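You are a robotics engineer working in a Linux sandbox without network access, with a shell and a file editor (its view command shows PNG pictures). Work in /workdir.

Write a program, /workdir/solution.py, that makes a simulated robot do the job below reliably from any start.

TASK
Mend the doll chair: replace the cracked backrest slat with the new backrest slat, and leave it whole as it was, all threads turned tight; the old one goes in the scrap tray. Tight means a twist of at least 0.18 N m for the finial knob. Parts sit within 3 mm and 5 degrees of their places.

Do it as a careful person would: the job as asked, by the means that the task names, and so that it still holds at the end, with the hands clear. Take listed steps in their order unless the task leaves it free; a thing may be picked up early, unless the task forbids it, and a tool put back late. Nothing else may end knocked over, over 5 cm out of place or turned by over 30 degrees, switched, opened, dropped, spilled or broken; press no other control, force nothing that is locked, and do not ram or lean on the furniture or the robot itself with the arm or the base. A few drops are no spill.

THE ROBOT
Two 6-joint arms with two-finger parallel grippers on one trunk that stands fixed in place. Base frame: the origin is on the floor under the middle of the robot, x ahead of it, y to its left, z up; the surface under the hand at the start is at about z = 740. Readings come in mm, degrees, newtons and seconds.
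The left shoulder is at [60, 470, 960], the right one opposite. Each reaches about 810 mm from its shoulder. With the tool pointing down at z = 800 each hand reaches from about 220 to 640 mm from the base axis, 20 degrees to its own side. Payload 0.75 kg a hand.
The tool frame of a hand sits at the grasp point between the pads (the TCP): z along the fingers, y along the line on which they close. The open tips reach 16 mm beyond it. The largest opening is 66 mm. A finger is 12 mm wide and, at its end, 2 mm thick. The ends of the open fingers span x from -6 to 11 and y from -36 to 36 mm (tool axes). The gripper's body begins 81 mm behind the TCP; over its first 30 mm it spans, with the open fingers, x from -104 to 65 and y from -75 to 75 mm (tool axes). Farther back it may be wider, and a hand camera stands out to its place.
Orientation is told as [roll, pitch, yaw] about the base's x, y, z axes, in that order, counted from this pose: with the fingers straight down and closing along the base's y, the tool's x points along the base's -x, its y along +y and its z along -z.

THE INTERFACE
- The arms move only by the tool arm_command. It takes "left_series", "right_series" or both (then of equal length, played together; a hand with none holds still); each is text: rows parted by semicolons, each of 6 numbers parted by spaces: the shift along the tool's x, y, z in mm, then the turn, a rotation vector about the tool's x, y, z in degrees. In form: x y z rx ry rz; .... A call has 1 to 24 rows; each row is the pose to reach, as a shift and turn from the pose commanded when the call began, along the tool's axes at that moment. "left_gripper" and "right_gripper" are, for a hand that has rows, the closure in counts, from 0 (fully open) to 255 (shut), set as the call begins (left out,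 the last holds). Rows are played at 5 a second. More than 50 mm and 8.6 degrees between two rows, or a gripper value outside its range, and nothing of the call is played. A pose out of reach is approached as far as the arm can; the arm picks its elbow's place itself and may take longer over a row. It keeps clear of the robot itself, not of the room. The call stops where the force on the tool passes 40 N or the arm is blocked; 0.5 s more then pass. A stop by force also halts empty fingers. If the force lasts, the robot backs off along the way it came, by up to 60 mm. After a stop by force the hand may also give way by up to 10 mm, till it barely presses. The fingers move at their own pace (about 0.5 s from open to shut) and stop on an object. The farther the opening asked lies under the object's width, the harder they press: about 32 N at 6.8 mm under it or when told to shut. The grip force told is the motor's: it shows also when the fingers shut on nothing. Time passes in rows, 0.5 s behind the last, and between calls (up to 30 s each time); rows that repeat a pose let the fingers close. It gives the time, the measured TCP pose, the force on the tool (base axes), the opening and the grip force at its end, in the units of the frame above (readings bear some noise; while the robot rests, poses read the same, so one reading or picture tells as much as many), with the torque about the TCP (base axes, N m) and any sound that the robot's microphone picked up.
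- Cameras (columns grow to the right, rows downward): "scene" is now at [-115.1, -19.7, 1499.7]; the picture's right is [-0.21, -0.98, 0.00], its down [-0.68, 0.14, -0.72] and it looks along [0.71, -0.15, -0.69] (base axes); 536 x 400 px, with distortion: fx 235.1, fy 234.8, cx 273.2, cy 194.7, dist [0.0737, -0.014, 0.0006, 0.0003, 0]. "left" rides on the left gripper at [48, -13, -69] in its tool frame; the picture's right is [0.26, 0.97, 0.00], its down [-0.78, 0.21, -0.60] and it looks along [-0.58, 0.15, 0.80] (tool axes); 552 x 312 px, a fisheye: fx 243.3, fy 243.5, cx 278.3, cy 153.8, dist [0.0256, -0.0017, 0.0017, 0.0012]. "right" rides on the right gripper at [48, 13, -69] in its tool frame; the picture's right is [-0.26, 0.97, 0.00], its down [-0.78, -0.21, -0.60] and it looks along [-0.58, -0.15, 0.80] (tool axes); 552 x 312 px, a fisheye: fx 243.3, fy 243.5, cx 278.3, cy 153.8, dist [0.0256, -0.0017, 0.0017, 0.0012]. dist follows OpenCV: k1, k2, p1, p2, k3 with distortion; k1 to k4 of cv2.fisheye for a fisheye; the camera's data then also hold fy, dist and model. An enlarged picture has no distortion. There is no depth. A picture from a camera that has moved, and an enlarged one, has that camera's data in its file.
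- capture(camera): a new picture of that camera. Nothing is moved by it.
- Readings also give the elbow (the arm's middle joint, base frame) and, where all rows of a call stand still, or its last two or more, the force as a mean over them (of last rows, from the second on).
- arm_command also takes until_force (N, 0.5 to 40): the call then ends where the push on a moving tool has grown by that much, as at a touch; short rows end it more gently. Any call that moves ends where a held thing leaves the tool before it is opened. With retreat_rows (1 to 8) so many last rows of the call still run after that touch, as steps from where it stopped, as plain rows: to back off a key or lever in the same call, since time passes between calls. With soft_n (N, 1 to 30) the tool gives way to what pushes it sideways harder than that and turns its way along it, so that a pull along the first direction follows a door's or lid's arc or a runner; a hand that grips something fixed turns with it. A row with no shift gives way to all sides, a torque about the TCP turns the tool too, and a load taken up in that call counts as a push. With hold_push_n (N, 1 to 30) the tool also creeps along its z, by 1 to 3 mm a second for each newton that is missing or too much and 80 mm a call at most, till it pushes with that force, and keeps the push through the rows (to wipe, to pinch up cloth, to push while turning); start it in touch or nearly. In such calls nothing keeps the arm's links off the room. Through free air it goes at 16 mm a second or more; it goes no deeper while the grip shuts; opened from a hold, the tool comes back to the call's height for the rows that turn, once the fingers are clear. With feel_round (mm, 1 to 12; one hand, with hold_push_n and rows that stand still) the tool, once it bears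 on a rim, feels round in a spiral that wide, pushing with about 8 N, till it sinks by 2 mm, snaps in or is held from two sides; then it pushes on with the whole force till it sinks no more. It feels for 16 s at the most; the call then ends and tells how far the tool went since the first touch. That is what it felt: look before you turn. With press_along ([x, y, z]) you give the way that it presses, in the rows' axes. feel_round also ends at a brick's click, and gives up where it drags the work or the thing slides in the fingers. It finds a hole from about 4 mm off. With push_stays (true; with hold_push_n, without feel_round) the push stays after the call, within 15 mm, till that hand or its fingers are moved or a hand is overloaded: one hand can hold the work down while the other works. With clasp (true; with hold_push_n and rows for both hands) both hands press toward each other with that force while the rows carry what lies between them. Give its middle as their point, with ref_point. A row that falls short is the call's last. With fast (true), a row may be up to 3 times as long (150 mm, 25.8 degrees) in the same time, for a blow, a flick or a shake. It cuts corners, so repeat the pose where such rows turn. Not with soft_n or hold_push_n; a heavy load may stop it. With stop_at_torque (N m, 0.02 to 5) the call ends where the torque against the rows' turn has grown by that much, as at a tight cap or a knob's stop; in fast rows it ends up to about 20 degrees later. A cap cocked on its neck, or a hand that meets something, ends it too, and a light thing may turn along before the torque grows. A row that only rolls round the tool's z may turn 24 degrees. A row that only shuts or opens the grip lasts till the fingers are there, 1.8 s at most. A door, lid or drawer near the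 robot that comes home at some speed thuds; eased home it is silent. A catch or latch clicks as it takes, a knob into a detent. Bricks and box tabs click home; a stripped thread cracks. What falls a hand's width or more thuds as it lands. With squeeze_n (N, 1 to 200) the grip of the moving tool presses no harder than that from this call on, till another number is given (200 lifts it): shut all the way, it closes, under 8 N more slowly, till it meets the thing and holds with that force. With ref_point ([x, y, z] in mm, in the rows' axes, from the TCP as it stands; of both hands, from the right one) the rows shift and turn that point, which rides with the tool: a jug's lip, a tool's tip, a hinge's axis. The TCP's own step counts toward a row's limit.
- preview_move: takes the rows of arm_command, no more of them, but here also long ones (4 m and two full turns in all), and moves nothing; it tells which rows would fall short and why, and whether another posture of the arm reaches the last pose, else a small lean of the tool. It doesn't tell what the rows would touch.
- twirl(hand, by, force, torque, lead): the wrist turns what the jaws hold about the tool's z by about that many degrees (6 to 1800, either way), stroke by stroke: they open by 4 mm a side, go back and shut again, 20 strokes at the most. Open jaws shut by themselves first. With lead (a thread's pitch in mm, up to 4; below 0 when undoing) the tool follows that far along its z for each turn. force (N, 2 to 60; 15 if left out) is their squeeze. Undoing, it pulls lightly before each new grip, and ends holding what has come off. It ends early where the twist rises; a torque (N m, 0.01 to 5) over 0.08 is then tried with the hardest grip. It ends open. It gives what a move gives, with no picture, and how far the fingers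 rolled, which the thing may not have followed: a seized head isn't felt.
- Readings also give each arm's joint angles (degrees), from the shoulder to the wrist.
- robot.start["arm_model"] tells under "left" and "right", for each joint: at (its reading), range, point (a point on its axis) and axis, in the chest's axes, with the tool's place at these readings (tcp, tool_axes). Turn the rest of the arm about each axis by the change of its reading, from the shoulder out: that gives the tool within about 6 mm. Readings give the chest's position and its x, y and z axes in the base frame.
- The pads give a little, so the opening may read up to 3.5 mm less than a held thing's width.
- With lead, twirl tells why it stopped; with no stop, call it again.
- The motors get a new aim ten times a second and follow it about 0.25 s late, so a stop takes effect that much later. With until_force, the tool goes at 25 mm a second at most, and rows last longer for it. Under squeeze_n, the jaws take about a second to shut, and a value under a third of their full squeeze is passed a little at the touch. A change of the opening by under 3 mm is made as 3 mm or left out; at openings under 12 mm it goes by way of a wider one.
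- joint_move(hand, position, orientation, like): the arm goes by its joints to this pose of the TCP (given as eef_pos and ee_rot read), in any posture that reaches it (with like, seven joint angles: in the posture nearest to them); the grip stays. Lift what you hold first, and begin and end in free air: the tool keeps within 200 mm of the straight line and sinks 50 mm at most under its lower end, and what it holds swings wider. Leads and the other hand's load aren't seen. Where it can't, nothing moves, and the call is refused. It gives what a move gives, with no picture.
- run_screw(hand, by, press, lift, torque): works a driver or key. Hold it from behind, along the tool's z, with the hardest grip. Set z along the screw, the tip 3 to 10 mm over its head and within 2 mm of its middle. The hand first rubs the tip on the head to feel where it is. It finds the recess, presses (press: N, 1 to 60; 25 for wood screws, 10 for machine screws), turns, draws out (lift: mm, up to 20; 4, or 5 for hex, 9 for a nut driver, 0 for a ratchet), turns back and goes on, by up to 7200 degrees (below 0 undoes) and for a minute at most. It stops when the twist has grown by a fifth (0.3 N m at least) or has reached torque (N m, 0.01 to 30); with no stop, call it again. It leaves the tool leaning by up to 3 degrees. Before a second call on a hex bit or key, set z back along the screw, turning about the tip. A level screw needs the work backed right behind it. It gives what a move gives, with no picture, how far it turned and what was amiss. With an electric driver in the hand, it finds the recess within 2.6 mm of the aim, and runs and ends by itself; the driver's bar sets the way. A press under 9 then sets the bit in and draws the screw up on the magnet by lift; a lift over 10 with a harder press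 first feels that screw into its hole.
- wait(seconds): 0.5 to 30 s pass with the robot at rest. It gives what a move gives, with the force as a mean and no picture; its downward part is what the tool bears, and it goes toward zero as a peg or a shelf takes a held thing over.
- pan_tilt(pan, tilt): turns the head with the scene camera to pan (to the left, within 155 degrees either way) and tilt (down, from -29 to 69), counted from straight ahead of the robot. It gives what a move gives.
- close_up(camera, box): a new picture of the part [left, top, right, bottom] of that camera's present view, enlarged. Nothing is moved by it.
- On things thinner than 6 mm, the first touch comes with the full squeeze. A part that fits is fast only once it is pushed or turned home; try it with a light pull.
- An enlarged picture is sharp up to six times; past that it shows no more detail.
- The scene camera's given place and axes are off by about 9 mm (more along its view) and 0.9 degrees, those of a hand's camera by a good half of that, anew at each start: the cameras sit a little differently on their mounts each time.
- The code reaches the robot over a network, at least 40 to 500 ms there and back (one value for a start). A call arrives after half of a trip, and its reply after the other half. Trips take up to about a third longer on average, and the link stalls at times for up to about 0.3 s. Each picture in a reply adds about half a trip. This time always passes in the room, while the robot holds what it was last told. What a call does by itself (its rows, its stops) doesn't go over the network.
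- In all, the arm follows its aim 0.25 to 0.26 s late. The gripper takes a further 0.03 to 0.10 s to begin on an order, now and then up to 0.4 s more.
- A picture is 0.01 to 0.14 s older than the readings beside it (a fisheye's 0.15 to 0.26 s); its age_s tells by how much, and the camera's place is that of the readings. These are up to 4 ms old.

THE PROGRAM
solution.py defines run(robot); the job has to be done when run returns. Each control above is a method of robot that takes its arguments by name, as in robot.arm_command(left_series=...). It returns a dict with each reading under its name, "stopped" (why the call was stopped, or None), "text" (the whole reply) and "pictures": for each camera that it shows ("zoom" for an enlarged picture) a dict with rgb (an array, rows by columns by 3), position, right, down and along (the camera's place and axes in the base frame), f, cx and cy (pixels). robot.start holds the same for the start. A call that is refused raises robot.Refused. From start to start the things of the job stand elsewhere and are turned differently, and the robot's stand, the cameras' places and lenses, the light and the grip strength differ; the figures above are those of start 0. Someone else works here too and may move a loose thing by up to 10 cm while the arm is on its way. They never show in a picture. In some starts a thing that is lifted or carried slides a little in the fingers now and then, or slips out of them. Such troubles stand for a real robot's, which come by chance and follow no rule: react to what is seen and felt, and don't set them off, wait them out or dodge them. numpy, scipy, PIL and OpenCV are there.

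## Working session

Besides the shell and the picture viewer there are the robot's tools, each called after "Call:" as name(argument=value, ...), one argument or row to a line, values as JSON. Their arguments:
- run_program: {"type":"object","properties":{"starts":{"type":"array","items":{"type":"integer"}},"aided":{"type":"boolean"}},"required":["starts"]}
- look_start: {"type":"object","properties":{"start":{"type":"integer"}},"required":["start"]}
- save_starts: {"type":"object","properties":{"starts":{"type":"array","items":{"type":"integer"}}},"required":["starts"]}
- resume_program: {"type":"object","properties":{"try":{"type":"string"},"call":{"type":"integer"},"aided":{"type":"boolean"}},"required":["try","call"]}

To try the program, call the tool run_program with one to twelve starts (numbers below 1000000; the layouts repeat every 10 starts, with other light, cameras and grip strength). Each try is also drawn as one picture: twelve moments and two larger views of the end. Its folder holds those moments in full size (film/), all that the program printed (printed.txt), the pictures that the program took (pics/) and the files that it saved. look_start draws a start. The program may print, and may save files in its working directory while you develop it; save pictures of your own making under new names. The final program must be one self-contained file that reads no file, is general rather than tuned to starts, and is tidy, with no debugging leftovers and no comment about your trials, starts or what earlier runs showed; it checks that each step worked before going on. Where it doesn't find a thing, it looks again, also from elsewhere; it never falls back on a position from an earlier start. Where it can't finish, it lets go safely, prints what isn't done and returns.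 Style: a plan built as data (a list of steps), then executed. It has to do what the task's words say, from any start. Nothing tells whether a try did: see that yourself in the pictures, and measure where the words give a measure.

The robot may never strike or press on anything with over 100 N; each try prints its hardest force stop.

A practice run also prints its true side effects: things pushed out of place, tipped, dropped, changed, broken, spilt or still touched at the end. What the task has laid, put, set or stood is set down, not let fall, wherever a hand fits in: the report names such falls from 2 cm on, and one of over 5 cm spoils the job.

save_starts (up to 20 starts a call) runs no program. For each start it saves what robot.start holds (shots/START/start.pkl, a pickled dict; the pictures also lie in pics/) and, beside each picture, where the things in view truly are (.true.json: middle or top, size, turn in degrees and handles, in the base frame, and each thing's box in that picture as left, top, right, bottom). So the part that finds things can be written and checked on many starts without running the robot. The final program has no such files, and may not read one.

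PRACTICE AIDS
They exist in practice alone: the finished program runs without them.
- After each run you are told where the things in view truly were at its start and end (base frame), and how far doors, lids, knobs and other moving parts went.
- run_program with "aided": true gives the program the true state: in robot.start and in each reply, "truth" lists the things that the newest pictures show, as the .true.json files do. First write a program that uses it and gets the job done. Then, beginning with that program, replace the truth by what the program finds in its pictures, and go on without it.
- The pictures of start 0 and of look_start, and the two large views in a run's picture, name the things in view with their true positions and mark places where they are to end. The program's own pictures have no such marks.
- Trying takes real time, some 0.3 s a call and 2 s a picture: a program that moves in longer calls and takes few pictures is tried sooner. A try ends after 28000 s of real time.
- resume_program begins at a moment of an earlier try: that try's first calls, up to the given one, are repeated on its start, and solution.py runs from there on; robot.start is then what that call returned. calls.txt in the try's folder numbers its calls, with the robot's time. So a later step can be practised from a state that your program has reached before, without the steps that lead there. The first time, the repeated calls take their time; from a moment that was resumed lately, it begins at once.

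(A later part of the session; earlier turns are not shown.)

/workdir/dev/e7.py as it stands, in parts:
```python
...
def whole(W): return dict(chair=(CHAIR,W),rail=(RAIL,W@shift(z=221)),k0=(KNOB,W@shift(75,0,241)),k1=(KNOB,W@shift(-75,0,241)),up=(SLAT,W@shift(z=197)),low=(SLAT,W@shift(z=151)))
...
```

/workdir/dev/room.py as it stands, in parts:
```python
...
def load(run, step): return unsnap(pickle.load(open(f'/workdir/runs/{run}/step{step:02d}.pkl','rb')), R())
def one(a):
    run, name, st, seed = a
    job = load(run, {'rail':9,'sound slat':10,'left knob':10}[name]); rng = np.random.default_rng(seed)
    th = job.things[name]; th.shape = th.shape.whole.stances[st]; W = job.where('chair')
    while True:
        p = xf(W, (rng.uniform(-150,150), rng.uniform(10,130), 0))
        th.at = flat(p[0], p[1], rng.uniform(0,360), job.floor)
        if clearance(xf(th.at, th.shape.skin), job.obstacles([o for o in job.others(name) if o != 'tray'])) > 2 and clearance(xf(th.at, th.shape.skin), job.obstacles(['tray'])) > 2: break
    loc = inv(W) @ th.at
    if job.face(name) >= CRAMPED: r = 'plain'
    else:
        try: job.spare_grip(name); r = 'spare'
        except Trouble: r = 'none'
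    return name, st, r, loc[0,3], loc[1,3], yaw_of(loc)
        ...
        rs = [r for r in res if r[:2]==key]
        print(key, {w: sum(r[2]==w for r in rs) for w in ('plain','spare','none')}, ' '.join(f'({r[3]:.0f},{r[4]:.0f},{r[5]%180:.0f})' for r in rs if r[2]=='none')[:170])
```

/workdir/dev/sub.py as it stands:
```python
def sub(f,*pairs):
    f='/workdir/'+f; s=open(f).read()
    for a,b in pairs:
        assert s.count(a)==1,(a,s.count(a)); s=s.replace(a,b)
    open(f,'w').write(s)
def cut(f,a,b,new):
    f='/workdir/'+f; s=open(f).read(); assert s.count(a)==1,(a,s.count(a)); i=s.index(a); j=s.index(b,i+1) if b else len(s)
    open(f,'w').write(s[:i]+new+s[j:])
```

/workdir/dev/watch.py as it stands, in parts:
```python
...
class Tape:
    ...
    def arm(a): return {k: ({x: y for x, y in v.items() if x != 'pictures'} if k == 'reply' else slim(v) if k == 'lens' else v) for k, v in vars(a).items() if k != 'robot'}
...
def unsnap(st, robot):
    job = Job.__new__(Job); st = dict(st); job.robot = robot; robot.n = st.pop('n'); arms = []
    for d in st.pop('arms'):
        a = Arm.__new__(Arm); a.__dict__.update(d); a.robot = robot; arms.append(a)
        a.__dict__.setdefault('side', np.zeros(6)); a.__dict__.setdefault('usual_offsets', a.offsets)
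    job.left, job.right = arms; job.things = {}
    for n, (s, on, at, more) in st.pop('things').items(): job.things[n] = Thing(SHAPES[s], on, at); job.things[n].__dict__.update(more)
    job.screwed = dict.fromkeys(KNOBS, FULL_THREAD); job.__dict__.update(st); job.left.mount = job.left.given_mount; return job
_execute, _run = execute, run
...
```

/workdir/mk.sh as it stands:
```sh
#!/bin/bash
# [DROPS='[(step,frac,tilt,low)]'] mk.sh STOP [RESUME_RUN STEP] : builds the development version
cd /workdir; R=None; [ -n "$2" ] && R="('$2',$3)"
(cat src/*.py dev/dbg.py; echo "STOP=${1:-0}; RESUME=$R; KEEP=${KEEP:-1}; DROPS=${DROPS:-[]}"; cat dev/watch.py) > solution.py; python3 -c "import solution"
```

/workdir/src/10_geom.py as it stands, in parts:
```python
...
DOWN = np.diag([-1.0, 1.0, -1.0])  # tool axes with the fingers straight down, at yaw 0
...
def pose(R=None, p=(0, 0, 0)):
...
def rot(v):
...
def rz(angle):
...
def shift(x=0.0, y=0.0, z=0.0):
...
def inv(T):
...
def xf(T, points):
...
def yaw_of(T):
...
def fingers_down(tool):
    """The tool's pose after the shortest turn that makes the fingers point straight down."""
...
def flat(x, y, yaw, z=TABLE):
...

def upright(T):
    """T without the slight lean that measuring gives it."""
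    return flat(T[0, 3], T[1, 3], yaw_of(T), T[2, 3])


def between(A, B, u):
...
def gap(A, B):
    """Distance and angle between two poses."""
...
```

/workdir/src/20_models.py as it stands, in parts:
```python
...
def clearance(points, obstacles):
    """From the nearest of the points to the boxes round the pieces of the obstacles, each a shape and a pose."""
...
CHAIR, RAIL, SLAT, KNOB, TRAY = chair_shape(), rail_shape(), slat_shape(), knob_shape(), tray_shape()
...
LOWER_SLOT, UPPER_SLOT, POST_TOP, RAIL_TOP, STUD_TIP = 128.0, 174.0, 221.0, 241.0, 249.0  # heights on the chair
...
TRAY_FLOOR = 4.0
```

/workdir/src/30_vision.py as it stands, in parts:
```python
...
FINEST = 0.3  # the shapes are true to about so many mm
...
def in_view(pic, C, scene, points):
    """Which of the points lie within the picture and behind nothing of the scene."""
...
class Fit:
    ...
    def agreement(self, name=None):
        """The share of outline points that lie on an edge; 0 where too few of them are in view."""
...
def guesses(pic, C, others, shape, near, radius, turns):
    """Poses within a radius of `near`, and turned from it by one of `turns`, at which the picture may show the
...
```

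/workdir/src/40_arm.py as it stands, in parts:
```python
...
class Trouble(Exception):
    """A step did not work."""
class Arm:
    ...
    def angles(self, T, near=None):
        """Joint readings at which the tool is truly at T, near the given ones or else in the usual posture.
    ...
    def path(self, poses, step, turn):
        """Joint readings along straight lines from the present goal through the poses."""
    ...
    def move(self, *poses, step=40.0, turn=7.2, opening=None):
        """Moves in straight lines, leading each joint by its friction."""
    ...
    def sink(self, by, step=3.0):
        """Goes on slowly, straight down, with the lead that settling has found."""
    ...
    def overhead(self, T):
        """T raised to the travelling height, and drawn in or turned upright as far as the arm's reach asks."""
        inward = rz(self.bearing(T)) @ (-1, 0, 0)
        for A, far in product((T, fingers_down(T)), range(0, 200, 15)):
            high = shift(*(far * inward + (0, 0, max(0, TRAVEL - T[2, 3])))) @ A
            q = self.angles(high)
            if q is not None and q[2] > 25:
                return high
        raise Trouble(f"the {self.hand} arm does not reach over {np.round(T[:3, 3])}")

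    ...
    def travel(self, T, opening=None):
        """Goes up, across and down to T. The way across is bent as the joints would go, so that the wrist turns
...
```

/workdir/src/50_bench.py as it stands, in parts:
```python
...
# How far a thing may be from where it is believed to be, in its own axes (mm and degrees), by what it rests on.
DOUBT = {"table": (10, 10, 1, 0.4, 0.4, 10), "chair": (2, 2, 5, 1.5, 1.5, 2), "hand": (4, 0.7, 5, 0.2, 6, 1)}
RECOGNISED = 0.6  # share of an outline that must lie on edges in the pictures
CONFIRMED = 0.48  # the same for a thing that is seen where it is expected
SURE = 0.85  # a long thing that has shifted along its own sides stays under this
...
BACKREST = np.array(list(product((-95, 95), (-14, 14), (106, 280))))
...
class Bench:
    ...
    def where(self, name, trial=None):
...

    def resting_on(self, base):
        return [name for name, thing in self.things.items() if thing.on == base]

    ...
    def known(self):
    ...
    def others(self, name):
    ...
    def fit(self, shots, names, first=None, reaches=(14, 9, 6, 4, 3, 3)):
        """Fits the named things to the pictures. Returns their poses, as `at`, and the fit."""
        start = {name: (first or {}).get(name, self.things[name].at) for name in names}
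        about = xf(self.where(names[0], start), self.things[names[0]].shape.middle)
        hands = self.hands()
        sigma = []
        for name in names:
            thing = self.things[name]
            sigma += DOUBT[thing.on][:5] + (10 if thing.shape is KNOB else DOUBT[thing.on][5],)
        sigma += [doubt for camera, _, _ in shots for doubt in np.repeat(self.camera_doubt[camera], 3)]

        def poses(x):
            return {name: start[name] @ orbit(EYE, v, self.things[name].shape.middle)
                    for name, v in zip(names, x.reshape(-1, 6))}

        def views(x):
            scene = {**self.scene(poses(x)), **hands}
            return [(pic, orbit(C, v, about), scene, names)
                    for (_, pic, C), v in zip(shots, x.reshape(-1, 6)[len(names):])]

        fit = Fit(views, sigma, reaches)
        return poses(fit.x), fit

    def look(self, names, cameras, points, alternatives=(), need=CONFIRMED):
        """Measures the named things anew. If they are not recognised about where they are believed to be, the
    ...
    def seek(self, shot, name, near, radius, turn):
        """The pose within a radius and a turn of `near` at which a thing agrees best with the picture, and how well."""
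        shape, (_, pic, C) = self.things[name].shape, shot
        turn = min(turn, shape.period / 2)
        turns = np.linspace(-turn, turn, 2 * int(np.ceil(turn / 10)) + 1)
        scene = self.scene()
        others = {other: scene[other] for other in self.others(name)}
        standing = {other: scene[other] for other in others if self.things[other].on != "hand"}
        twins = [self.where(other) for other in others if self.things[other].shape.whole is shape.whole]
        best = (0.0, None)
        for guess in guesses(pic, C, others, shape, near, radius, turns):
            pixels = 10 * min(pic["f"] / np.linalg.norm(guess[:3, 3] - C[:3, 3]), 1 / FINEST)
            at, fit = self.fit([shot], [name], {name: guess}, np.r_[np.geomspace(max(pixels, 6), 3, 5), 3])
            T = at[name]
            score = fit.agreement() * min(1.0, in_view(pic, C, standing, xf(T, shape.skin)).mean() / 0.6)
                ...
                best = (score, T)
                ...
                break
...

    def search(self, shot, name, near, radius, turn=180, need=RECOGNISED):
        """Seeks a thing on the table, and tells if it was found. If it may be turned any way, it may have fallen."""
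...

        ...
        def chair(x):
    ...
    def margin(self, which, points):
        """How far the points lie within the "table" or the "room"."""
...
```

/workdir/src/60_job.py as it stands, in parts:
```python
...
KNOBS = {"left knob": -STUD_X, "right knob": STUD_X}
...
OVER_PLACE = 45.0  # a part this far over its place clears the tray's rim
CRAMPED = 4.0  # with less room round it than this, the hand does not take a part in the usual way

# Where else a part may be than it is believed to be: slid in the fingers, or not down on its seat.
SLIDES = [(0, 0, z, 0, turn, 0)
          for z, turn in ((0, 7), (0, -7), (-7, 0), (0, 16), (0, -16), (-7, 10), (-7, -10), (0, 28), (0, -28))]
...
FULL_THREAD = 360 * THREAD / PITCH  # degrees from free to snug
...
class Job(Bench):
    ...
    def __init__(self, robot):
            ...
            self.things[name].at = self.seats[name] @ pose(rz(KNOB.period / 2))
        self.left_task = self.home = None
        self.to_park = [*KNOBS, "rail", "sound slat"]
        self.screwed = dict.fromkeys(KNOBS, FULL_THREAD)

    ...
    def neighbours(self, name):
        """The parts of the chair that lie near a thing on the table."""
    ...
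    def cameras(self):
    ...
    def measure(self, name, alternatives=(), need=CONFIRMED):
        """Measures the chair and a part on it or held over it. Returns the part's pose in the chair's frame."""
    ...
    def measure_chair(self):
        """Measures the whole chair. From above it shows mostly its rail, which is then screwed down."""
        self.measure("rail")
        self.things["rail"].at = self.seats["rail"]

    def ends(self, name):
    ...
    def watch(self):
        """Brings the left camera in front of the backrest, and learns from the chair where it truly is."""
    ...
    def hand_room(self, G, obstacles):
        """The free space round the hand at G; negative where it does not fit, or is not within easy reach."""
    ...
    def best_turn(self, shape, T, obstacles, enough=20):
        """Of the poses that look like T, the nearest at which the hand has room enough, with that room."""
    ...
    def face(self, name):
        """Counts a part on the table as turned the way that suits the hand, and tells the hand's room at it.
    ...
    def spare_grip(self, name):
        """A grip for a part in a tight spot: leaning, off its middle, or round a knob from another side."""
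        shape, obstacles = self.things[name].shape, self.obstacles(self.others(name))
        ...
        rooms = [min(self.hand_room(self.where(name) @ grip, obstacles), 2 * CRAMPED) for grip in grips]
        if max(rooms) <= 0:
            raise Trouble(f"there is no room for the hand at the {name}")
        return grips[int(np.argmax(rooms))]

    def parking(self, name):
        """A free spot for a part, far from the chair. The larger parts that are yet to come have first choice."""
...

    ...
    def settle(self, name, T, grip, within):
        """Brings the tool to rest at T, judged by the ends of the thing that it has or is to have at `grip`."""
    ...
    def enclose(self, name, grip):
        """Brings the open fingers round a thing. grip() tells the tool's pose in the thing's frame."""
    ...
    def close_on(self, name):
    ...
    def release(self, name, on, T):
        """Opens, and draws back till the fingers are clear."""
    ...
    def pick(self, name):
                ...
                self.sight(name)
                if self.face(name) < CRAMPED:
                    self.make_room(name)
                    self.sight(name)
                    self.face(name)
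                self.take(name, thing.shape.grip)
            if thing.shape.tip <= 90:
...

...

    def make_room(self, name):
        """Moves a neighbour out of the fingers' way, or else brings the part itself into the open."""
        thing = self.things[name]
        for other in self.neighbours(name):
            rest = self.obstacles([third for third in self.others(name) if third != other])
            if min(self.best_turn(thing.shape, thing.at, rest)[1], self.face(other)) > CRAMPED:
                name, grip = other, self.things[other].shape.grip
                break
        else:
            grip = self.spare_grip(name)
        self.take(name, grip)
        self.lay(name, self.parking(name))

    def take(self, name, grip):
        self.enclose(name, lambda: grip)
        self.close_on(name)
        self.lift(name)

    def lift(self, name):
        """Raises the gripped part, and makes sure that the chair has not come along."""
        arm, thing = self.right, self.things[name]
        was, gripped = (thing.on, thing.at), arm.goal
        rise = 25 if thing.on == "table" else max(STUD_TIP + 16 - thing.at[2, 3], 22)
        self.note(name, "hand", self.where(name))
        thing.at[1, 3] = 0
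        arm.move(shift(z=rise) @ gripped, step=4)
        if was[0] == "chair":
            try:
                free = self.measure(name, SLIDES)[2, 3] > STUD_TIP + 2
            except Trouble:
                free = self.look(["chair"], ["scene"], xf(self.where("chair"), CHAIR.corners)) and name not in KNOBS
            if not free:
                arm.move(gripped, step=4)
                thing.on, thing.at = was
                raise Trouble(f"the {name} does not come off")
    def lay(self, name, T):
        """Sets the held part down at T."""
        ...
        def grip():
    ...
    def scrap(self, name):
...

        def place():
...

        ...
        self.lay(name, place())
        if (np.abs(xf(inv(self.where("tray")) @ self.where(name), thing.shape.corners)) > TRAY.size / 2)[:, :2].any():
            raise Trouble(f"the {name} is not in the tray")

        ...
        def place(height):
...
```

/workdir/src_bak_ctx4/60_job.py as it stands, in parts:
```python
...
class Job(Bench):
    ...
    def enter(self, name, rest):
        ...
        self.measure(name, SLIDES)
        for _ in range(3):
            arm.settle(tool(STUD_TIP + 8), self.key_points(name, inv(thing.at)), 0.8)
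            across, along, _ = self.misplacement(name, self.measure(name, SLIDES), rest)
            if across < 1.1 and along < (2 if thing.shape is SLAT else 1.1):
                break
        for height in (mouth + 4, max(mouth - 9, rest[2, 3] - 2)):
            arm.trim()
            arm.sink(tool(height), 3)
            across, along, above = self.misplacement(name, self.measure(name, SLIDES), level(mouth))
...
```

View /workdir/pics/s.png

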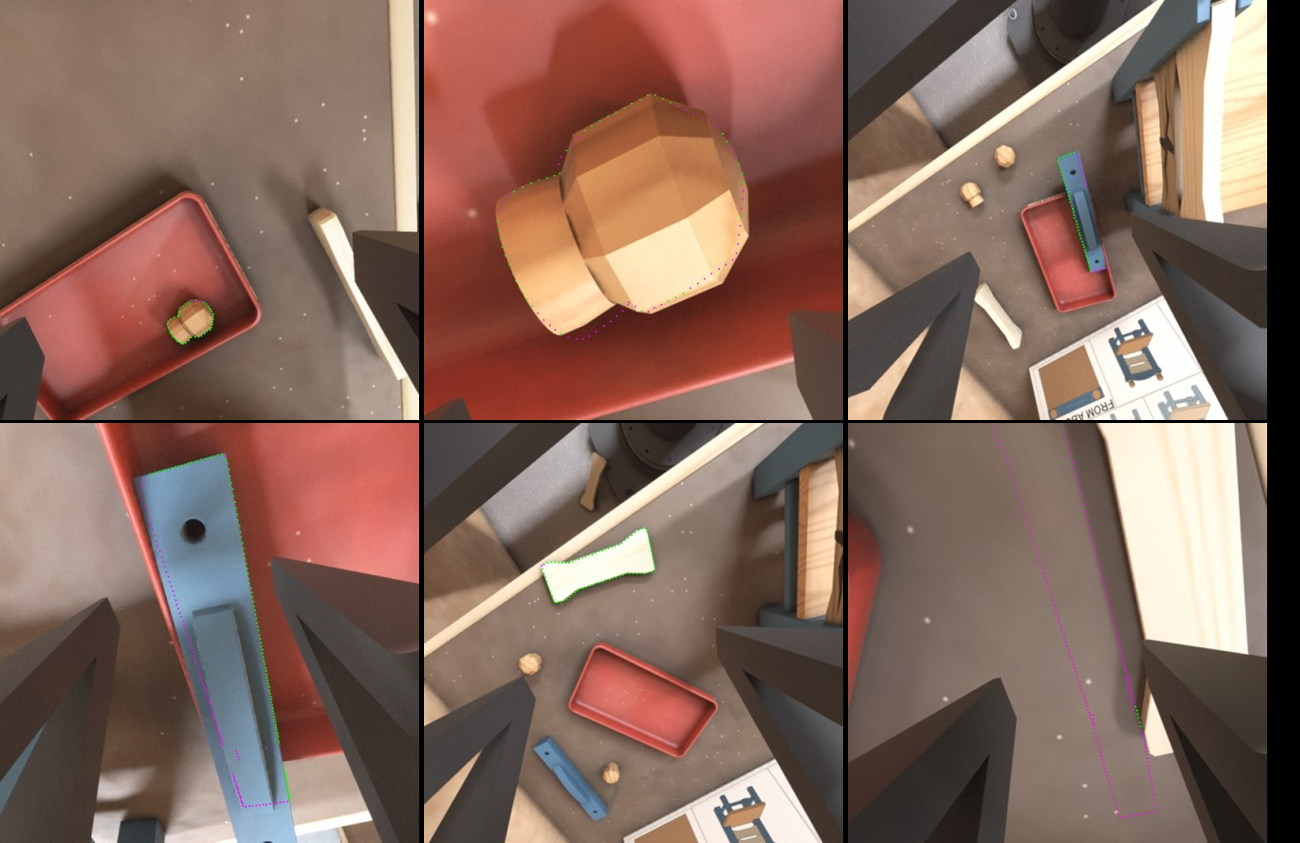

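```bash
cd /workdir && python3 - <<'E'
exec(open('dev/sub.py').read())
sub('src/10_geom.py',
('''def upright(T):
    """T without the slight lean that measuring gives it."""
    return flat(T[0, 3], T[1, 3], yaw_of(T), T[2, 3])
''','''def is_askew(T):
    return T[2, 2] < np.cos(np.radians(5))


def upright(T):
    """T without the slight lean that measuring gives it."""
    return T if is_askew(T) else flat(T[0, 3], T[1, 3], yaw_of(T), T[2, 3])
'''))
sub('src/40_arm.py',
('''        """T raised to the travelling height, and drawn in or turned upright as far as the arm's reach asks."""
        inward = rz(self.bearing(T)) @ (-1, 0, 0)
        for A, far in product((T, fingers_down(T)), range(0, 200, 15)):
''','''        """T raised to the travelling height, and shifted or turned upright as far as the arm's reach asks."""
        inward, turned = rz(self.bearing(T)) @ (-1, 0, 0), (T, fingers_down(T))
        for A, far in (*product(turned, range(0, 200, 15)), *product(turned, range(-20, -101, -20))):
'''))
sub('src/50_bench.py',
('''"hand": (4, 0.7, 5, 0.2, 6, 1)}
''','''"hand": (4, 0.7, 5, 0.2, 6, 1)}
DOUBT_ASKEW = (12, 12, 12, 10, 10, 10)  # of a part that has fallen across something
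'''),
('''            sigma += DOUBT[thing.on][:5] + (10 if thing.shape is KNOB else DOUBT[thing.on][5],)
''','''            doubt = DOUBT_ASKEW if thing.on == "table" and is_askew(start[name]) else DOUBT[thing.on]
            sigma += doubt[:5] + (10 if thing.shape is KNOB else doubt[5],)
'''),
('''    def resting_on(self, base):''','''    def in_tray(self, points):
        if "tray" not in self.known():
            return False
        return bool((np.abs(xf(inv(self.where("tray")), points)) < TRAY.size / 2)[..., :2].all())

    def resting_on(self, base):'''))
cut('src/50_bench.py','''        best = (0.0, None)
        for guess in guesses(''','''    def search(self''',
'''
        def rate(guess, raised):
            """Fits a guess, raised along the line of sight."""
            sight = guess[:3, 3] - C[:3, 3]
            pixels = 10 * min(pic["f"] / np.linalg.norm(sight), 1 / FINEST)
            first = {name: shift(*(sight * raised / sight[2])) @ guess}
            at, fit = self.fit([shot], [name], first, np.r_[np.geomspace(max(pixels, 6), 3, 5), 3])
            T = at[name]
            score = fit.agreement() * min(1.0, in_view(pic, C, standing, xf(T, shape.skin)).mean() / 0.6)
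            on_table = not self.maps or self.margin("table", T[None, :3, 3]) > 0
            return score * (on_table and all(gap(T, twin)[0] > 15 for twin in twins)), T

        best = (0.0, None)
        for guess in guesses(pic, C, others, shape, near, radius, turns):
            raised = TRAY_FLOOR * (shape not in (TRAY, CHAIR) and self.in_tray(guess[:3, 3]))
            best = max(best, rate(guess, raised), key=lambda t: t[0])
            if best[0] > SURE:
                return best
        if best[0] > 0.3 and camera == "right" and shape.whole in (RAIL, SLAT):
            askew = [rate(best[1] @ pose(rot((0, slope, 0))), 14) for slope in (-10, 10)]
            best = max([best] + [t for t in askew if t[0] > SURE], key=lambda t: t[0])
        return best

''')
sub('src/50_bench.py',('shape, (_, pic, C) = self.things[name].shape, shot','shape, (camera, pic, C) = self.things[name].shape, shot'))
sub('src/60_job.py',
('''        if (np.abs(xf(inv(self.where("tray")) @ self.where(name), thing.shape.corners)) > TRAY.size / 2)[:, :2].any():
''','''        if not self.in_tray(xf(self.where(name), thing.shape.corners)):
'''),
('''"""A grip for a part in a tight spot: leaning, off its middle, or round a knob from another side."""''',
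 '''"""A grip for a part in a tight spot, if any: leaning, off its middle, or round a knob from another side."""'''),
('''        if max(rooms) <= 0:
            raise Trouble(f"there is no room for the hand at the {name}")
        return grips[int(np.argmax(rooms))]
''','''        return grips[int(np.argmax(rooms))] if max(rooms) > 0 else None

    def rake_stroke(self, name):
        """The first and the last tool pose of the stroke by which shut fingertips draw a part best into the open."""
        thing, obstacles = self.things[name], self.obstacles(self.others(name))
        tips, best = thing.at[:3, 3] + (0, 0, 7), (-np.inf, None)
        for bearing, far in product(range(0, 360, 30), (35, 60)):
            way = rz(bearing) @ (1, 0, 0)
            start = next(tips - s * way for s in range(10, 200, 2)
                         if clearance([tips - s * way], self.obstacles([name])) > 12)
            points = xf(shift(*(far * way)) @ thing.at, thing.shape.skin)
            free = min(clearance(points, obstacles), self.margin("table", points) - 15, 10)
            gain = free + min(self.best_turn(thing.shape, shift(*(far * way)) @ thing.at, obstacles)[1], 10)
            gain += 0.1 * clearance(points, self.obstacles(["chair"]))
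            for lean, back in product((25, 10, 40), (0, 180)) if free > 0 and gain > best[0] else []:
                G = pose(rz(bearing) @ rot((0, lean, 0)) @ rz(back) @ DOWN, start) @ shift(z=-17)
                stroke = G, shift(*((far + 7) * way)) @ G
                if min(self.hand_room(T, obstacles) for T in stroke) > 0:
                    best = (gain, stroke)
                    break
        if best[1] is None:
            raise Trouble(f"there is no room for the hand at the {name}")
        return best[1]
'''),
('''                if self.face(name) < CRAMPED:
                    self.make_room(name)
                    self.sight(name)
                    self.face(name)
''','''                for _ in range(3):
                    if self.face(name) >= CRAMPED:
                        break
                    self.make_room(name)
                    self.sight(name)
                else:
                    raise Trouble(f"the {name} is still in a tight spot")
'''),
('''            grip = self.spare_grip(name)
        self.take(name, grip)
        self.lay(name, self.parking(name))
''','''            grip = self.spare_grip(name)
        if grip is None:
            return self.rake(name)
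        self.take(name, grip)
        self.lay(name, self.parking(name))

    def rake(self, name):
        arm, (first, last) = self.right, self.rake_stroke(name)
        arm.travel(shift(z=OVER_PLACE + 10) @ first, 0)
        arm.settle(shift(z=OVER_PLACE) @ first, [(0, 0, 17)], 2)
        arm.sink(OVER_PLACE, 4)
        arm.move(last, between(first, last, 0.9), step=5)
        arm.move(shift(z=OVER_PLACE) @ arm.goal, step=8)
        arm.grip(66)
'''))
E
awk 'length>120' src/*.py; KEEP=0 ./mk.sh 0; sed -i "s/        try: job.spare_grip(name); r = 'spare'/        try: r = 'spare' if job.spare_grip(name) is not None else job.rake_stroke(name) and 'rake'/; s/('plain','spare','none')/('plain','spare','rake','none')/" dev/room.py; OMP_NUM_THREADS=1 python3 dev/room.py
```

```text
54.04562735557556
('rail', 0) {'plain': 14, 'spare': 36, 'rake': 0, 'none': 10} (41,42,30) (26,48,166) (-74,63,17) (32,37,63) (115,120,88) (13,23,74) (40,30,35) (-32,56,22) (121,18,77) (41,67,16)
('rail', 1) {'plain': 9, 'spare': 35, 'rake': 0, 'none': 16} (41,42,30) (-74,63,17) (32,37,63) (115,120,88) (37,54,19) (38,87,60) (13,23,74) (-51,59,42) (40,30,35) (59,48,59) (-32,56,22) (121,18,77) (-39,74,30) (41,67,16) (15,45,16
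('sound slat', 0) {'plain': 18, 'spare': 37, 'rake': 0, 'none': 5} (-23,23,0) (-32,56,22) (121,18,77) (-85,29,168) (-49,33,9)
('sound slat', 1) {'plain': 11, 'spare': 33, 'rake': 0, 'none': 16} (41,42,30) (-6,29,100) (32,37,63) (115,120,88) (37,54,19) (-40,36,154) (13,23,74) (7,59,41) (-9,60,141) (40,30,35) (59,48,59) (121,18,77) (67,49,158) (1,75,62) (31,16,99)
('left knob', 0) {'plain': 15, 'spare': 41, 'rake': 0, 'none': 4} (104,29,36) (-40,34,47) (-40,10,84) (59,48,59)
('left knob', 1) {'plain': 11, 'spare': 42, 'rake': 0, 'none': 7} (41,42,30) (104,29,36) (-40,34,47) (-40,10,84) (59,48,59) (-17,78,162) (-96,58,157)
```

```bash
cd /workdir && cat > dev/rk.py <<'E'
import sys; sys.path.insert(0,'/workdir/dev')
from room import *
for run, loc in (('051_start80', (0, 69, 0)), ('051_start85', (0, 51, 0))):
    self = load(run, 9); name='sound slat'; th = self.things[name]; th.on='table'; th.at = upright(self.where('chair')) @ flat(*loc, 0)
    obstacles = self.obstacles(self.others(name)); tips = th.at[:3,3]+(0,0,7)
    print(run, 'tray in chair', (inv(self.where('chair')) @ self.where('tray'))[:2,3].round(), 'spare', self.spare_grip(name) is not None)
    for bearing in (210, 240, 270, 300):
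        way = rz(bearing) @ (1,0,0); far=35
        start = next(tips - s * way for s in range(10, 200, 2) if clearance([tips - s * way], self.obstacles([name])) > 12)
        points = xf(shift(*(far * way)) @ th.at, th.shape.skin)
        print(bearing, 'free', round(clearance(points, obstacles)), round(self.margin('table', points)), [round(self.hand_room(pose(rz(bearing) @ rot((0, lean, 0)) @ rz(back) @ DOWN, start) @ shift(z=-17), obstacles)) for lean, back in product((25,10,40),(0,180))])
    try: print(self.rake_stroke(name)[0][:3,3])
    except Trouble as t: print(t)
E
python3 dev/rk.py
```

```text
051_start80 tray in chair [-198.  126.] spare False
210 free 9 2 [-100, -100, 0, 0, -100, -100]
240 free 7 17 [-100, -100, 0, 5, -100, -100]
270 free 15 34 [20, 0, 0, 6, -100, -100]
300 free 0 52 [1, 0, 0, 0, 0, 12]
[ 366.27 -205.49  761.13]
051_start85 tray in chair [-178.  147.] spare False
210 free 37 29 [-100, -100, 0, 0, -100, -100]
240 free 23 42 [-100, -100, 0, 0, -100, -100]
270 free 5 59 [4, 0, 0, 0, -100, -100]
300 free 4 77 [0, 0, 0, 0, 0, 0]
[ 371.73 -184.8   761.39]
```

```bash
cd /workdir && cat > dev/rk2.py <<'E'
import sys; sys.path.insert(0,'/workdir/dev')
from room import *
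import collections
for name, st in (('left knob',1),('sound slat',1)):
  shown=0
  for k in range(60):
    run=f'050_start{80+k%10}'
    self = load(run, 10); rng = np.random.default_rng(k); th = self.things[name]; th.shape = th.shape.whole.stances[st]; W = self.where('chair')
    while True:
        p = xf(W, (rng.uniform(-150,150), rng.uniform(10,130), 0)); th.at = flat(p[0], p[1], rng.uniform(0,360), self.floor)
        if clearance(xf(th.at, th.shape.skin), self.obstacles(self.others(name))) > 2: break
    if self.face(name) >= CRAMPED or self.spare_grip(name) is not None: continue
    obstacles = self.obstacles(self.others(name)); tips = th.at[:3,3]+(0,0,7); out=[]
    for bearing in range(0,360,30):
        way = rz(bearing) @ (1,0,0); far=35
        start = next(tips - s * way for s in range(10, 200, 2) if clearance([tips - s * way], self.obstacles([name])) > 12)
        points = xf(shift(*(far * way)) @ th.at, th.shape.skin)
        free=min(clearance(points, obstacles), self.margin('table', points)-15)
        hr=max(self.hand_room(pose(rz(bearing) @ rot((0, lean, 0)) @ rz(back) @ DOWN, start) @ shift(z=-17), obstacles) for lean, back in product((25,10,40),(0,180)))
        if free>0: out.append(f'{bearing}:{free:.0f}/{hr:.0f}')
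    loc=inv(W)@th.at
    print(name, k, loc[:2,3].round(), round(yaw_of(loc))%180, {o: round(clearance(xf(th.at, th.shape.skin), self.obstacles([o]))) for o in ('chair','tray','new slat')}, ' '.join(out)); shown+=1
    if shown>=6: break
E
python3 dev/rk2.py
```

```text
left knob 0 [41. 42.] 30 {'chair': 22, 'tray': 102, 'new slat': 45} 0:22/0 30:12/0 60:9/0 150:3/0 210:3/0 240:12/0 270:28/0 300:46/0 330:36/0
left knob 17 [104.  29.] 36 {'chair': 4, 'tray': 154, 'new slat': 104} 330:5/0
left knob 22 [-40.  34.] 47 {'chair': 12, 'tray': 121, 'new slat': 94} 90:12/0 120:12/0 150:15/0 180:29/0 210:42/0 240:45/0 270:38/0 300:28/0 330:12/0
left knob 25 [-40.  10.] 84 {'chair': 8, 'tray': 62, 'new slat': 125} 60:3/0 90:15/0 120:14/0 150:12/0 180:13/0 210:22/0 240:26/0 270:17/0 300:4/0
left knob 27 [59. 48.] 59 {'chair': 17, 'tray': 110, 'new slat': 59} 0:25/0 30:14/0 270:10/0 300:25/0 330:37/0
left knob 33 [-17.  78.] 162 {'chair': 61, 'tray': 95, 'new slat': 17} 0:43/0 30:31/0 60:31/0 90:31/0 120:20/0 150:3/0 300:15/0 330:33/0
sound slat 0 [41. 42.] 30 {'chair': 19, 'tray': 68, 'new slat': 14} 0:4/0 30:8/0 330:10/0
sound slat 3 [-6. 29.] 100 {'chair': 24, 'tray': 86, 'new slat': 4} 0:6/0 30:13/0 60:24/0 90:23/0 120:6/0 300:2/0 330:9/0
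sound slat 8 [32. 37.] 63 {'chair': 20, 'tray': 62, 'new slat': 7} 0:11/0 30:26/2 60:14/0 330:4/0
sound slat 9 [115. 120.] 88 {'chair': 38, 'tray': 105, 'new slat': 8} 
sound slat 11 [37. 54.] 19 {'chair': 26, 'tray': 83, 'new slat': 55} 0:3/0 30:6/6 60:2/0 300:12/0 330:10/0
sound slat 17 [-40.  36.] 154 {'chair': 13, 'tray': 17, 'new slat': 76} 150:1/0 180:6/0 210:5/0
```

```bash
cd /workdir && sed -e "s/rng.uniform(-150,150), rng.uniform(10,130)/rng.normal(0,25) + (rng.choice([-75,75]) if 'knob' in name else 0), rng.uniform(20,110)/; s/rng.uniform(0,360), job.floor/rng.uniform(0,360) if 'knob' in name else yaw_of(W) + rng.normal(0,10), job.floor/; s/range(60)/range(40)/" dev/room.py > dev/room3.py && OMP_NUM_THREADS=1 python3 dev/room3.py
```

```text
63.093225955963135
('rail', 0) {'plain': 1, 'spare': 16, 'rake': 1, 'none': 22} (3,44,6) (5,47,176) (-16,66,17) (-6,53,6) (-24,54,10) (-34,31,166) (-28,48,6) (15,46,176) (-15,59,10) (-46,46,10) (-9,62,14) (21,57,175) (34,56,168) (-48,41,12) (-12,50,1
('rail', 1) {'plain': 1, 'spare': 4, 'rake': 1, 'none': 34} (3,44,6) (5,47,176) (51,41,4) (-16,66,17) (11,25,1) (26,51,154) (-22,47,170) (-24,54,10) (-13,32,174) (-28,39,172) (2,27,4) (17,52,164) (52,70,175) (-15,59,10) (28,34,175
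('sound slat', 0) {'plain': 3, 'spare': 12, 'rake': 7, 'none': 18} (3,44,6) (11,25,1) (-24,54,10) (-20,46,163) (-28,39,172) (2,27,4) (28,34,175) (-15,48,165) (-9,62,14) (-35,38,167) (-48,41,12) (-12,50,177) (-10,66,178) (39,59,170) (-28,
('sound slat', 1) {'plain': 0, 'spare': 12, 'rake': 4, 'none': 24} (5,47,176) (51,41,4) (-22,47,170) (-24,54,10) (-22,64,14) (-28,39,172) (15,46,176) (-15,59,10) (-32,39,0) (-46,46,10) (-35,38,167) (34,56,168) (22,66,7) (31,48,10) (18,27
('left knob', 0) {'plain': 9, 'spare': 23, 'rake': 0, 'none': 8} (75,37,80) (60,28,140) (40,28,70) (-61,32,56) (84,39,147) (-44,31,132) (82,50,150) (97,26,88)
('left knob', 1) {'plain': 3, 'spare': 30, 'rake': 0, 'none': 7} (75,37,80) (-30,22,150) (-86,45,45) (40,28,70) (84,39,147) (-44,31,132) (82,50,150)
```

```bash
cd /workdir && python3 - <<'E'
exec(open('dev/sub.py').read())
cut('src/60_job.py','    def rake_stroke(self, name):','    def parking(self, name):','')
cut('src/60_job.py','    def make_room(self, name):','    def take(self, name, grip):',
'''    def make_room(self, name):
        """Moves a neighbour out of the fingers' way, or else brings the part itself into the open. For a part
        that lies close behind it, the chair is first drawn forward."""
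        thing = self.things[name]
        for other in self.neighbours(name):
            rest = self.obstacles([third for third in self.others(name) if third != other])
            if min(self.best_turn(thing.shape, thing.at, rest)[1], self.face(other)) > CRAMPED:
                name, grip = other, self.things[other].shape.grip
                break
        else:
            grip = self.spare_grip(name)
        if grip is not None:
            self.take(name, grip)
            self.lay(name, self.parking(name))
        elif self.drawn or clearance(thing.at[None, :3, 3], self.obstacles(["chair"])) > 110:
            raise Trouble(f"there is no room for the hand at the {name}")
        self.draw_chair(DRAW if grip is None else 0)

    def draw_chair(self, to):
        """Slides the chair till it stands so far forward of its work place. It is gripped at a bare stud."""
        if to == self.drawn:
            return
        stud = next(x for name, x in KNOBS.items() if self.things[name].on != "chair")
        top = RAIL_TOP if self.things["rail"].on == "chair" else POST_TOP
        grip = shift(stud, 0, top - RAIL_TOP) @ CHAIR.grip @ pose(rot((0, -10, 0)))
        self.watch()
        self.enclose("chair", lambda: grip)
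        self.close_on("chair")
        goal, self.drawn = upright(self.where("chair")) @ shift(y=self.drawn - to), to
        self.right.move(goal @ grip, step=4)
        self.release("chair", "table", goal)
        self.measure_chair()

''')
sub('src/60_job.py',
('''                    if self.face(name) >= CRAMPED:
''','''                    if self.face(name) >= CRAMPED and not self.drawn:
'''),
('''                for _ in range(3):
                    if self.face''','''                for _ in range(4):
                    if self.face'''),
('''        """Measures the whole chair. From above it shows mostly its rail, which is then screwed down."""
        self.measure("rail")
        self.things["rail"].at = self.seats["rail"]
''','''        """Measures the chair. From above it shows mostly its rail, if that is on it."""
        if self.things["rail"].on == "chair":
            self.measure("rail")
            self.things["rail"].at = self.seats["rail"]
        elif not self.look(["chair"], self.cameras(), xf(self.where("chair"), BACKREST)):
            raise Trouble("the chair is not where it should be")
'''),
('''        self.left_task = self.home = None
''','''        self.left_task = self.home = None
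        self.drawn = 0
'''),
('''in the usual way

# Where else''','''in the usual way
DRAW = 60  # so far the chair is drawn forward, to free a part that has fallen behind it

# Where else'''))
sub('dev/watch.py',("job.screwed = dict.fromkeys(KNOBS, FULL_THREAD);","job.drawn = 0; job.screwed = dict.fromkeys(KNOBS, FULL_THREAD);"))
E
awk 'length>120' src/*.py; KEEP=0 ./mk.sh 0; cat > dev/rk3.py <<'E'
import sys; sys.path.insert(0,'/workdir/dev')
from room import *
for k in range(80,90):
    self = load(f'050_start{k}', 9); out=[]
    for stud, top in product((-75,75),(0,-20)):
        grip = shift(stud, 0, top) @ CHAIR.grip @ pose(rot((0, -10, 0)))
        qs=[self.right.angles(upright(self.where('chair')) @ shift(y=-d) @ grip @ shift(z=-44)) for d in (0,60,80)]
        out.append('/'.join('X' if q is None else f'{q[2]:.0f}' for q in qs))
    print(k, out)
E
python3 dev/rk3.py; grep "== step" runs/050_start85/dev.txt | sed -n '5,12p' | cut -c1-40
```

```text
80 ['65/42/27', '69/47/36', '85/68/61', '88/71/65']
81 ['56/X/X', '60/30/X', '80/60/52', '83/64/56']
82 ['60/30/X', '64/38/X', '81/63/54', '85/67/59']
83 ['65/42/27', '69/47/36', '85/68/60', '88/71/64']
84 ['65/42/28', '69/48/36', '85/68/60', '88/71/64']
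85 ['66/43/28', '70/48/37', '86/69/62', '90/73/66']
86 ['65/41/26', '69/47/35', '85/68/60', '88/71/64']
87 ['65/42/28', '69/47/36', '85/67/60', '88/71/64']
88 ['65/41/26', '69/47/35', '85/68/61', '89/72/65']
89 ['64/40/25', '68/46/35', '86/69/62', '89/72/66']
== step 5 call 83 t 180 real 393 done: u
== step 6 call 96 t 206 real 472 done: l
== step 7 call 134 t 293 real 770 done: 
== step 8 call 146 t 316 real 867 done: 
== step 9 call 174 t 366 real 961 done: 
== step 10 call 202 t 419 real 1053 done
== step 11 call 230 t 472 real 1136 done
== step 12 call 262 t 524 real 1213 done
```

```bash
cd /workdir && ls && wc -l src/*.py && cat mk.sh build.sh && diff -r src src_bak_ctx9 | head -400
```

```text
build.sh
dev
mk.sh
pics
runs
sheet.py
shots
solution.py
src
src_bak_ctx4
src_bak_ctx5
src_bak_ctx6
src_bak_ctx7
src_bak_ctx9
start0
  107 src/10_geom.py
  143 src/20_models.py
  289 src/30_vision.py
  216 src/40_arm.py
  306 src/50_bench.py
  765 src/60_job.py
   56 src/70_plan.py
 1882 total
#!/bin/bash
# [DROPS='[(step,frac,tilt,low)]'] mk.sh STOP [RESUME_RUN STEP] : builds the development version
cd /workdir; R=None; [ -n "$2" ] && R="('$2',$3)"
(cat src/*.py dev/dbg.py; echo "STOP=${1:-0}; RESUME=$R; KEEP=${KEEP:-1}; DROPS=${DROPS:-[]}"; cat dev/watch.py) > solution.py; python3 -c "import solution"
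#!/bin/bash
# build.sh [extra files] : concatenates the sources into solution.py
cd /workdir; cat src/*.py "$@" > solution.py
diff -r src/10_geom.py src_bak_ctx9/10_geom.py
88,91d87
< def is_askew(T):
<     return T[2, 2] < np.cos(np.radians(5))
< 
< 
94c90
<     return T if is_askew(T) else flat(T[0, 3], T[1, 3], yaw_of(T), T[2, 3])
---
>     return flat(T[0, 3], T[1, 3], yaw_of(T), T[2, 3])
diff -r src/20_models.py src_bak_ctx9/20_models.py
39c39
<     It is held with the tool at `grip`, or up to `span` from there along it, and the fingers read about `width`."""
---
>     It is held with the tool at `grip`, and the fingers then read about `width`."""
41,42c41,42
<     def __init__(self, solids, period=360, grip=(0, 0, 0), width=0.0, span=0.0):
<         self.solids, self.period, self.width, self.span = solids, period, width, span
---
>     def __init__(self, solids, period=360, grip=(0, 0, 0), width=0.0):
>         self.solids, self.period, self.width = solids, period, width
52c52
<     def may_fall_over(self, tip, yaw, period, grip, width, span=0.0):
---
>     def may_fall_over(self, tip, yaw, period, grip, width):
58c58
<         fallen = Shape(solids, period, grip, width, span)
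---
>         fallen = Shape(solids, period, grip, width)
91c91
<     return Shape(solids, 180, (-4, 0, 22), 27.0, 66).may_fall_over(90, 0, 360, (-4, 0, 21), 30.5, 34)
---
>     return Shape(solids, 180, (-4, 0, 22), 27.0).may_fall_over(90, 0, 360, (-4, 0, 21), 30.5)
98c98
<     return Shape(solids, 180, (-4, 0, 44), 10.6, 50).may_fall_over(90, 0, 180, (-4, 0, 14), 31.0, 38)
---
>     return Shape(solids, 180, (-4, 0, 44), 10.6).may_fall_over(90, 0, 180, (-4, 0, 14), 31.0)
diff -r src/40_arm.py src_bak_ctx9/40_arm.py
184,186c184,186
<         """T raised to the travelling height, and shifted or turned upright as far as the arm's reach asks."""
<         inward, turned = rz(self.bearing(T)) @ (-1, 0, 0), (T, fingers_down(T))
<         for A, far in (*product(turned, range(0, 200, 15)), *product(turned, range(-20, -101, -20))):
---
>         """T raised to the travelling height, and drawn in or turned upright as far as the arm's reach asks."""
>         inward = rz(self.bearing(T)) @ (-1, 0, 0)
>         for A, far in product((T, fingers_down(T)), range(0, 200, 15)):
diff -r src/50_bench.py src_bak_ctx9/50_bench.py
5d4
< DOUBT_ASKEW = (12, 12, 12, 10, 10, 10)  # of a part that has fallen across something
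50,54d48
<     def in_tray(self, points):
<         if "tray" not in self.known():
<             return False
<         return bool((np.abs(xf(inv(self.where("tray")), points)) < TRAY.size / 2)[..., :2].all())
< 
110,111c104
<             doubt = DOUBT_ASKEW if thing.on == "table" and is_askew(start[name]) else DOUBT[thing.on]
<             sigma += doubt[:5] + (10 if thing.shape is KNOB else doubt[5],)
---
>             sigma += DOUBT[thing.on][:5] + (10 if thing.shape is KNOB else DOUBT[thing.on][5],)
147c140
<         shape, (camera, pic, C) = self.things[name].shape, shot
---
>         shape, (_, pic, C) = self.things[name].shape, shot
154,160c147,150
< 
<         def rate(guess, raised):
<             """Fits a guess, raised along the line of sight."""
<             sight = guess[:3, 3] - C[:3, 3]
<             pixels = 10 * min(pic["f"] / np.linalg.norm(sight), 1 / FINEST)
<             first = {name: shift(*(sight * raised / sight[2])) @ guess}
<             at, fit = self.fit([shot], [name], first, np.r_[np.geomspace(max(pixels, 6), 3, 5), 3])
---
>         best = (0.0, None)
>         for guess in guesses(pic, C, others, shape, near, radius, turns):
>             pixels = 10 * min(pic["f"] / np.linalg.norm(guess[:3, 3] - C[:3, 3]), 1 / FINEST)
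>             at, fit = self.fit([shot], [name], {name: guess}, np.r_[np.geomspace(max(pixels, 6), 3, 5), 3])
164,169c154,155
<             return score * (on_table and all(gap(T, twin)[0] > 15 for twin in twins)), T
< 
<         best = (0.0, None)
<         for guess in guesses(pic, C, others, shape, near, radius, turns):
<             raised = TRAY_FLOOR * (shape not in (TRAY, CHAIR) and self.in_tray(guess[:3, 3]))
<             best = max(best, rate(guess, raised), key=lambda t: t[0])
---
>             if score > best[0] and on_table and all(gap(T, twin)[0] > 15 for twin in twins):
>                 best = (score, T)
171,174c157
<                 return best
<         if best[0] > 0.3 and camera == "right" and shape.whole in (RAIL, SLAT):
<             askew = [rate(best[1] @ pose(rot((0, slope, 0))), 14) for slope in (-10, 10)]
<             best = max([best] + [t for t in askew if t[0] > SURE], key=lambda t: t[0])
---
>                 break
diff -r src/60_job.py src_bak_ctx9/60_job.py
11d10
< DRAW = 60  # so far the chair is drawn forward, to free a part that has fallen behind it
42d40
<         self.drawn = 0
135,140c133,135
<         """Measures the chair. From above it shows mostly its rail, if that is on it."""
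<         if self.things["rail"].on == "chair":
<             self.measure("rail")
<             self.things["rail"].at = self.seats["rail"]
<         elif not self.look(["chair"], self.cameras(), xf(self.where("chair"), BACKREST)):
<             raise Trouble("the chair is not where it should be")
---
>         """Measures the whole chair. From above it shows mostly its rail, which is then screwed down."""
>         self.measure("rail")
>         self.things["rail"].at = self.seats["rail"]
264c259
<         """A grip for a part in a tight spot, if any: leaning, off its middle, or round a knob from another side."""
---
>         """A grip for a part in a tight spot: leaning, off its middle, or along the axis of a lying knob."""
266,270c261,263
<         spots = [(part * shape.span, 0) for part in (0, -0.5, 0.5, -1, 1)]
<         if shape.whole is KNOB:
<             spots = [(0, turn) for turn in (0, 90, 45, 135)]
<         grips = [shift(along) @ pose(rz(turn + back)) @ shape.grip @ pose(rot((0, lean, 0)))
<                  for (along, turn), lean, back in product(spots, (0, -20, 20, -35, 35), (0, 180))]
---
>         turns, parts = ((0, 180, 90, 270), (0,)) if shape.whole is KNOB else ((0, 180), (0, -0.17, 0.17))
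>         grips = [shift(part * shape.size[0]) @ pose(rz(turn)) @ shape.grip @ pose(rot((0, lean, 0)))
>                  for lean, part, turn in product((0, -20, 20, -35, 35), parts, turns)]
272c265,267
<         return grips[int(np.argmax(rooms))] if max(rooms) > 0 else None
---
>         if max(rooms) <= 0:
>             raise Trouble(f"there is no room for the hand at the {name}")
>         return grips[int(np.argmax(rooms))]
404,406c399
<                 for _ in range(4):
<                     if self.face(name) >= CRAMPED and not self.drawn:
<                         break
---
>                 if self.face(name) < CRAMPED:
409,410c402
<                 else:
<                     raise Trouble(f"the {name} is still in a tight spot")
---
>                     self.face(name)
425,426c417
<         """Moves a neighbour out of the fingers' way, or else brings the part itself into the open. For a part
<         that lies close behind it, the chair is first drawn forward."""
---
>         """Moves a neighbour out of the fingers' way, or else brings the part itself into the open."""
435,455c426,427
<         if grip is not None:
<             self.take(name, grip)
<             self.lay(name, self.parking(name))
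<         elif self.drawn or clearance(thing.at[None, :3, 3], self.obstacles(["chair"])) > 110:
<             raise Trouble(f"there is no room for the hand at the {name}")
<         self.draw_chair(DRAW if grip is None else 0)
< 
<     def draw_chair(self, to):
<         """Slides the chair till it stands so far forward of its work place. It is gripped at a bare stud."""
<         if to == self.drawn:
<             return
<         stud = next(x for name, x in KNOBS.items() if self.things[name].on != "chair")
<         top = RAIL_TOP if self.things["rail"].on == "chair" else POST_TOP
<         grip = shift(stud, 0, top - RAIL_TOP) @ CHAIR.grip @ pose(rot((0, -10, 0)))
<         self.watch()
<         self.enclose("chair", lambda: grip)
<         self.close_on("chair")
<         goal, self.drawn = upright(self.where("chair")) @ shift(y=self.drawn - to), to
<         self.right.move(goal @ grip, step=4)
<         self.release("chair", "table", goal)
<         self.measure_chair()
---
>         self.take(name, grip)
>         self.lay(name, self.parking(name))
510,511d481
<         if not self.holds("chair"):
<             raise Trouble("the chair has slid in the fingers")
603c573
<         if not self.in_tray(xf(self.where(name), thing.shape.corners)):
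---
>         if (np.abs(xf(inv(self.where("tray")) @ self.where(name), thing.shape.corners)) > TRAY.size / 2)[:, :2].any():
```

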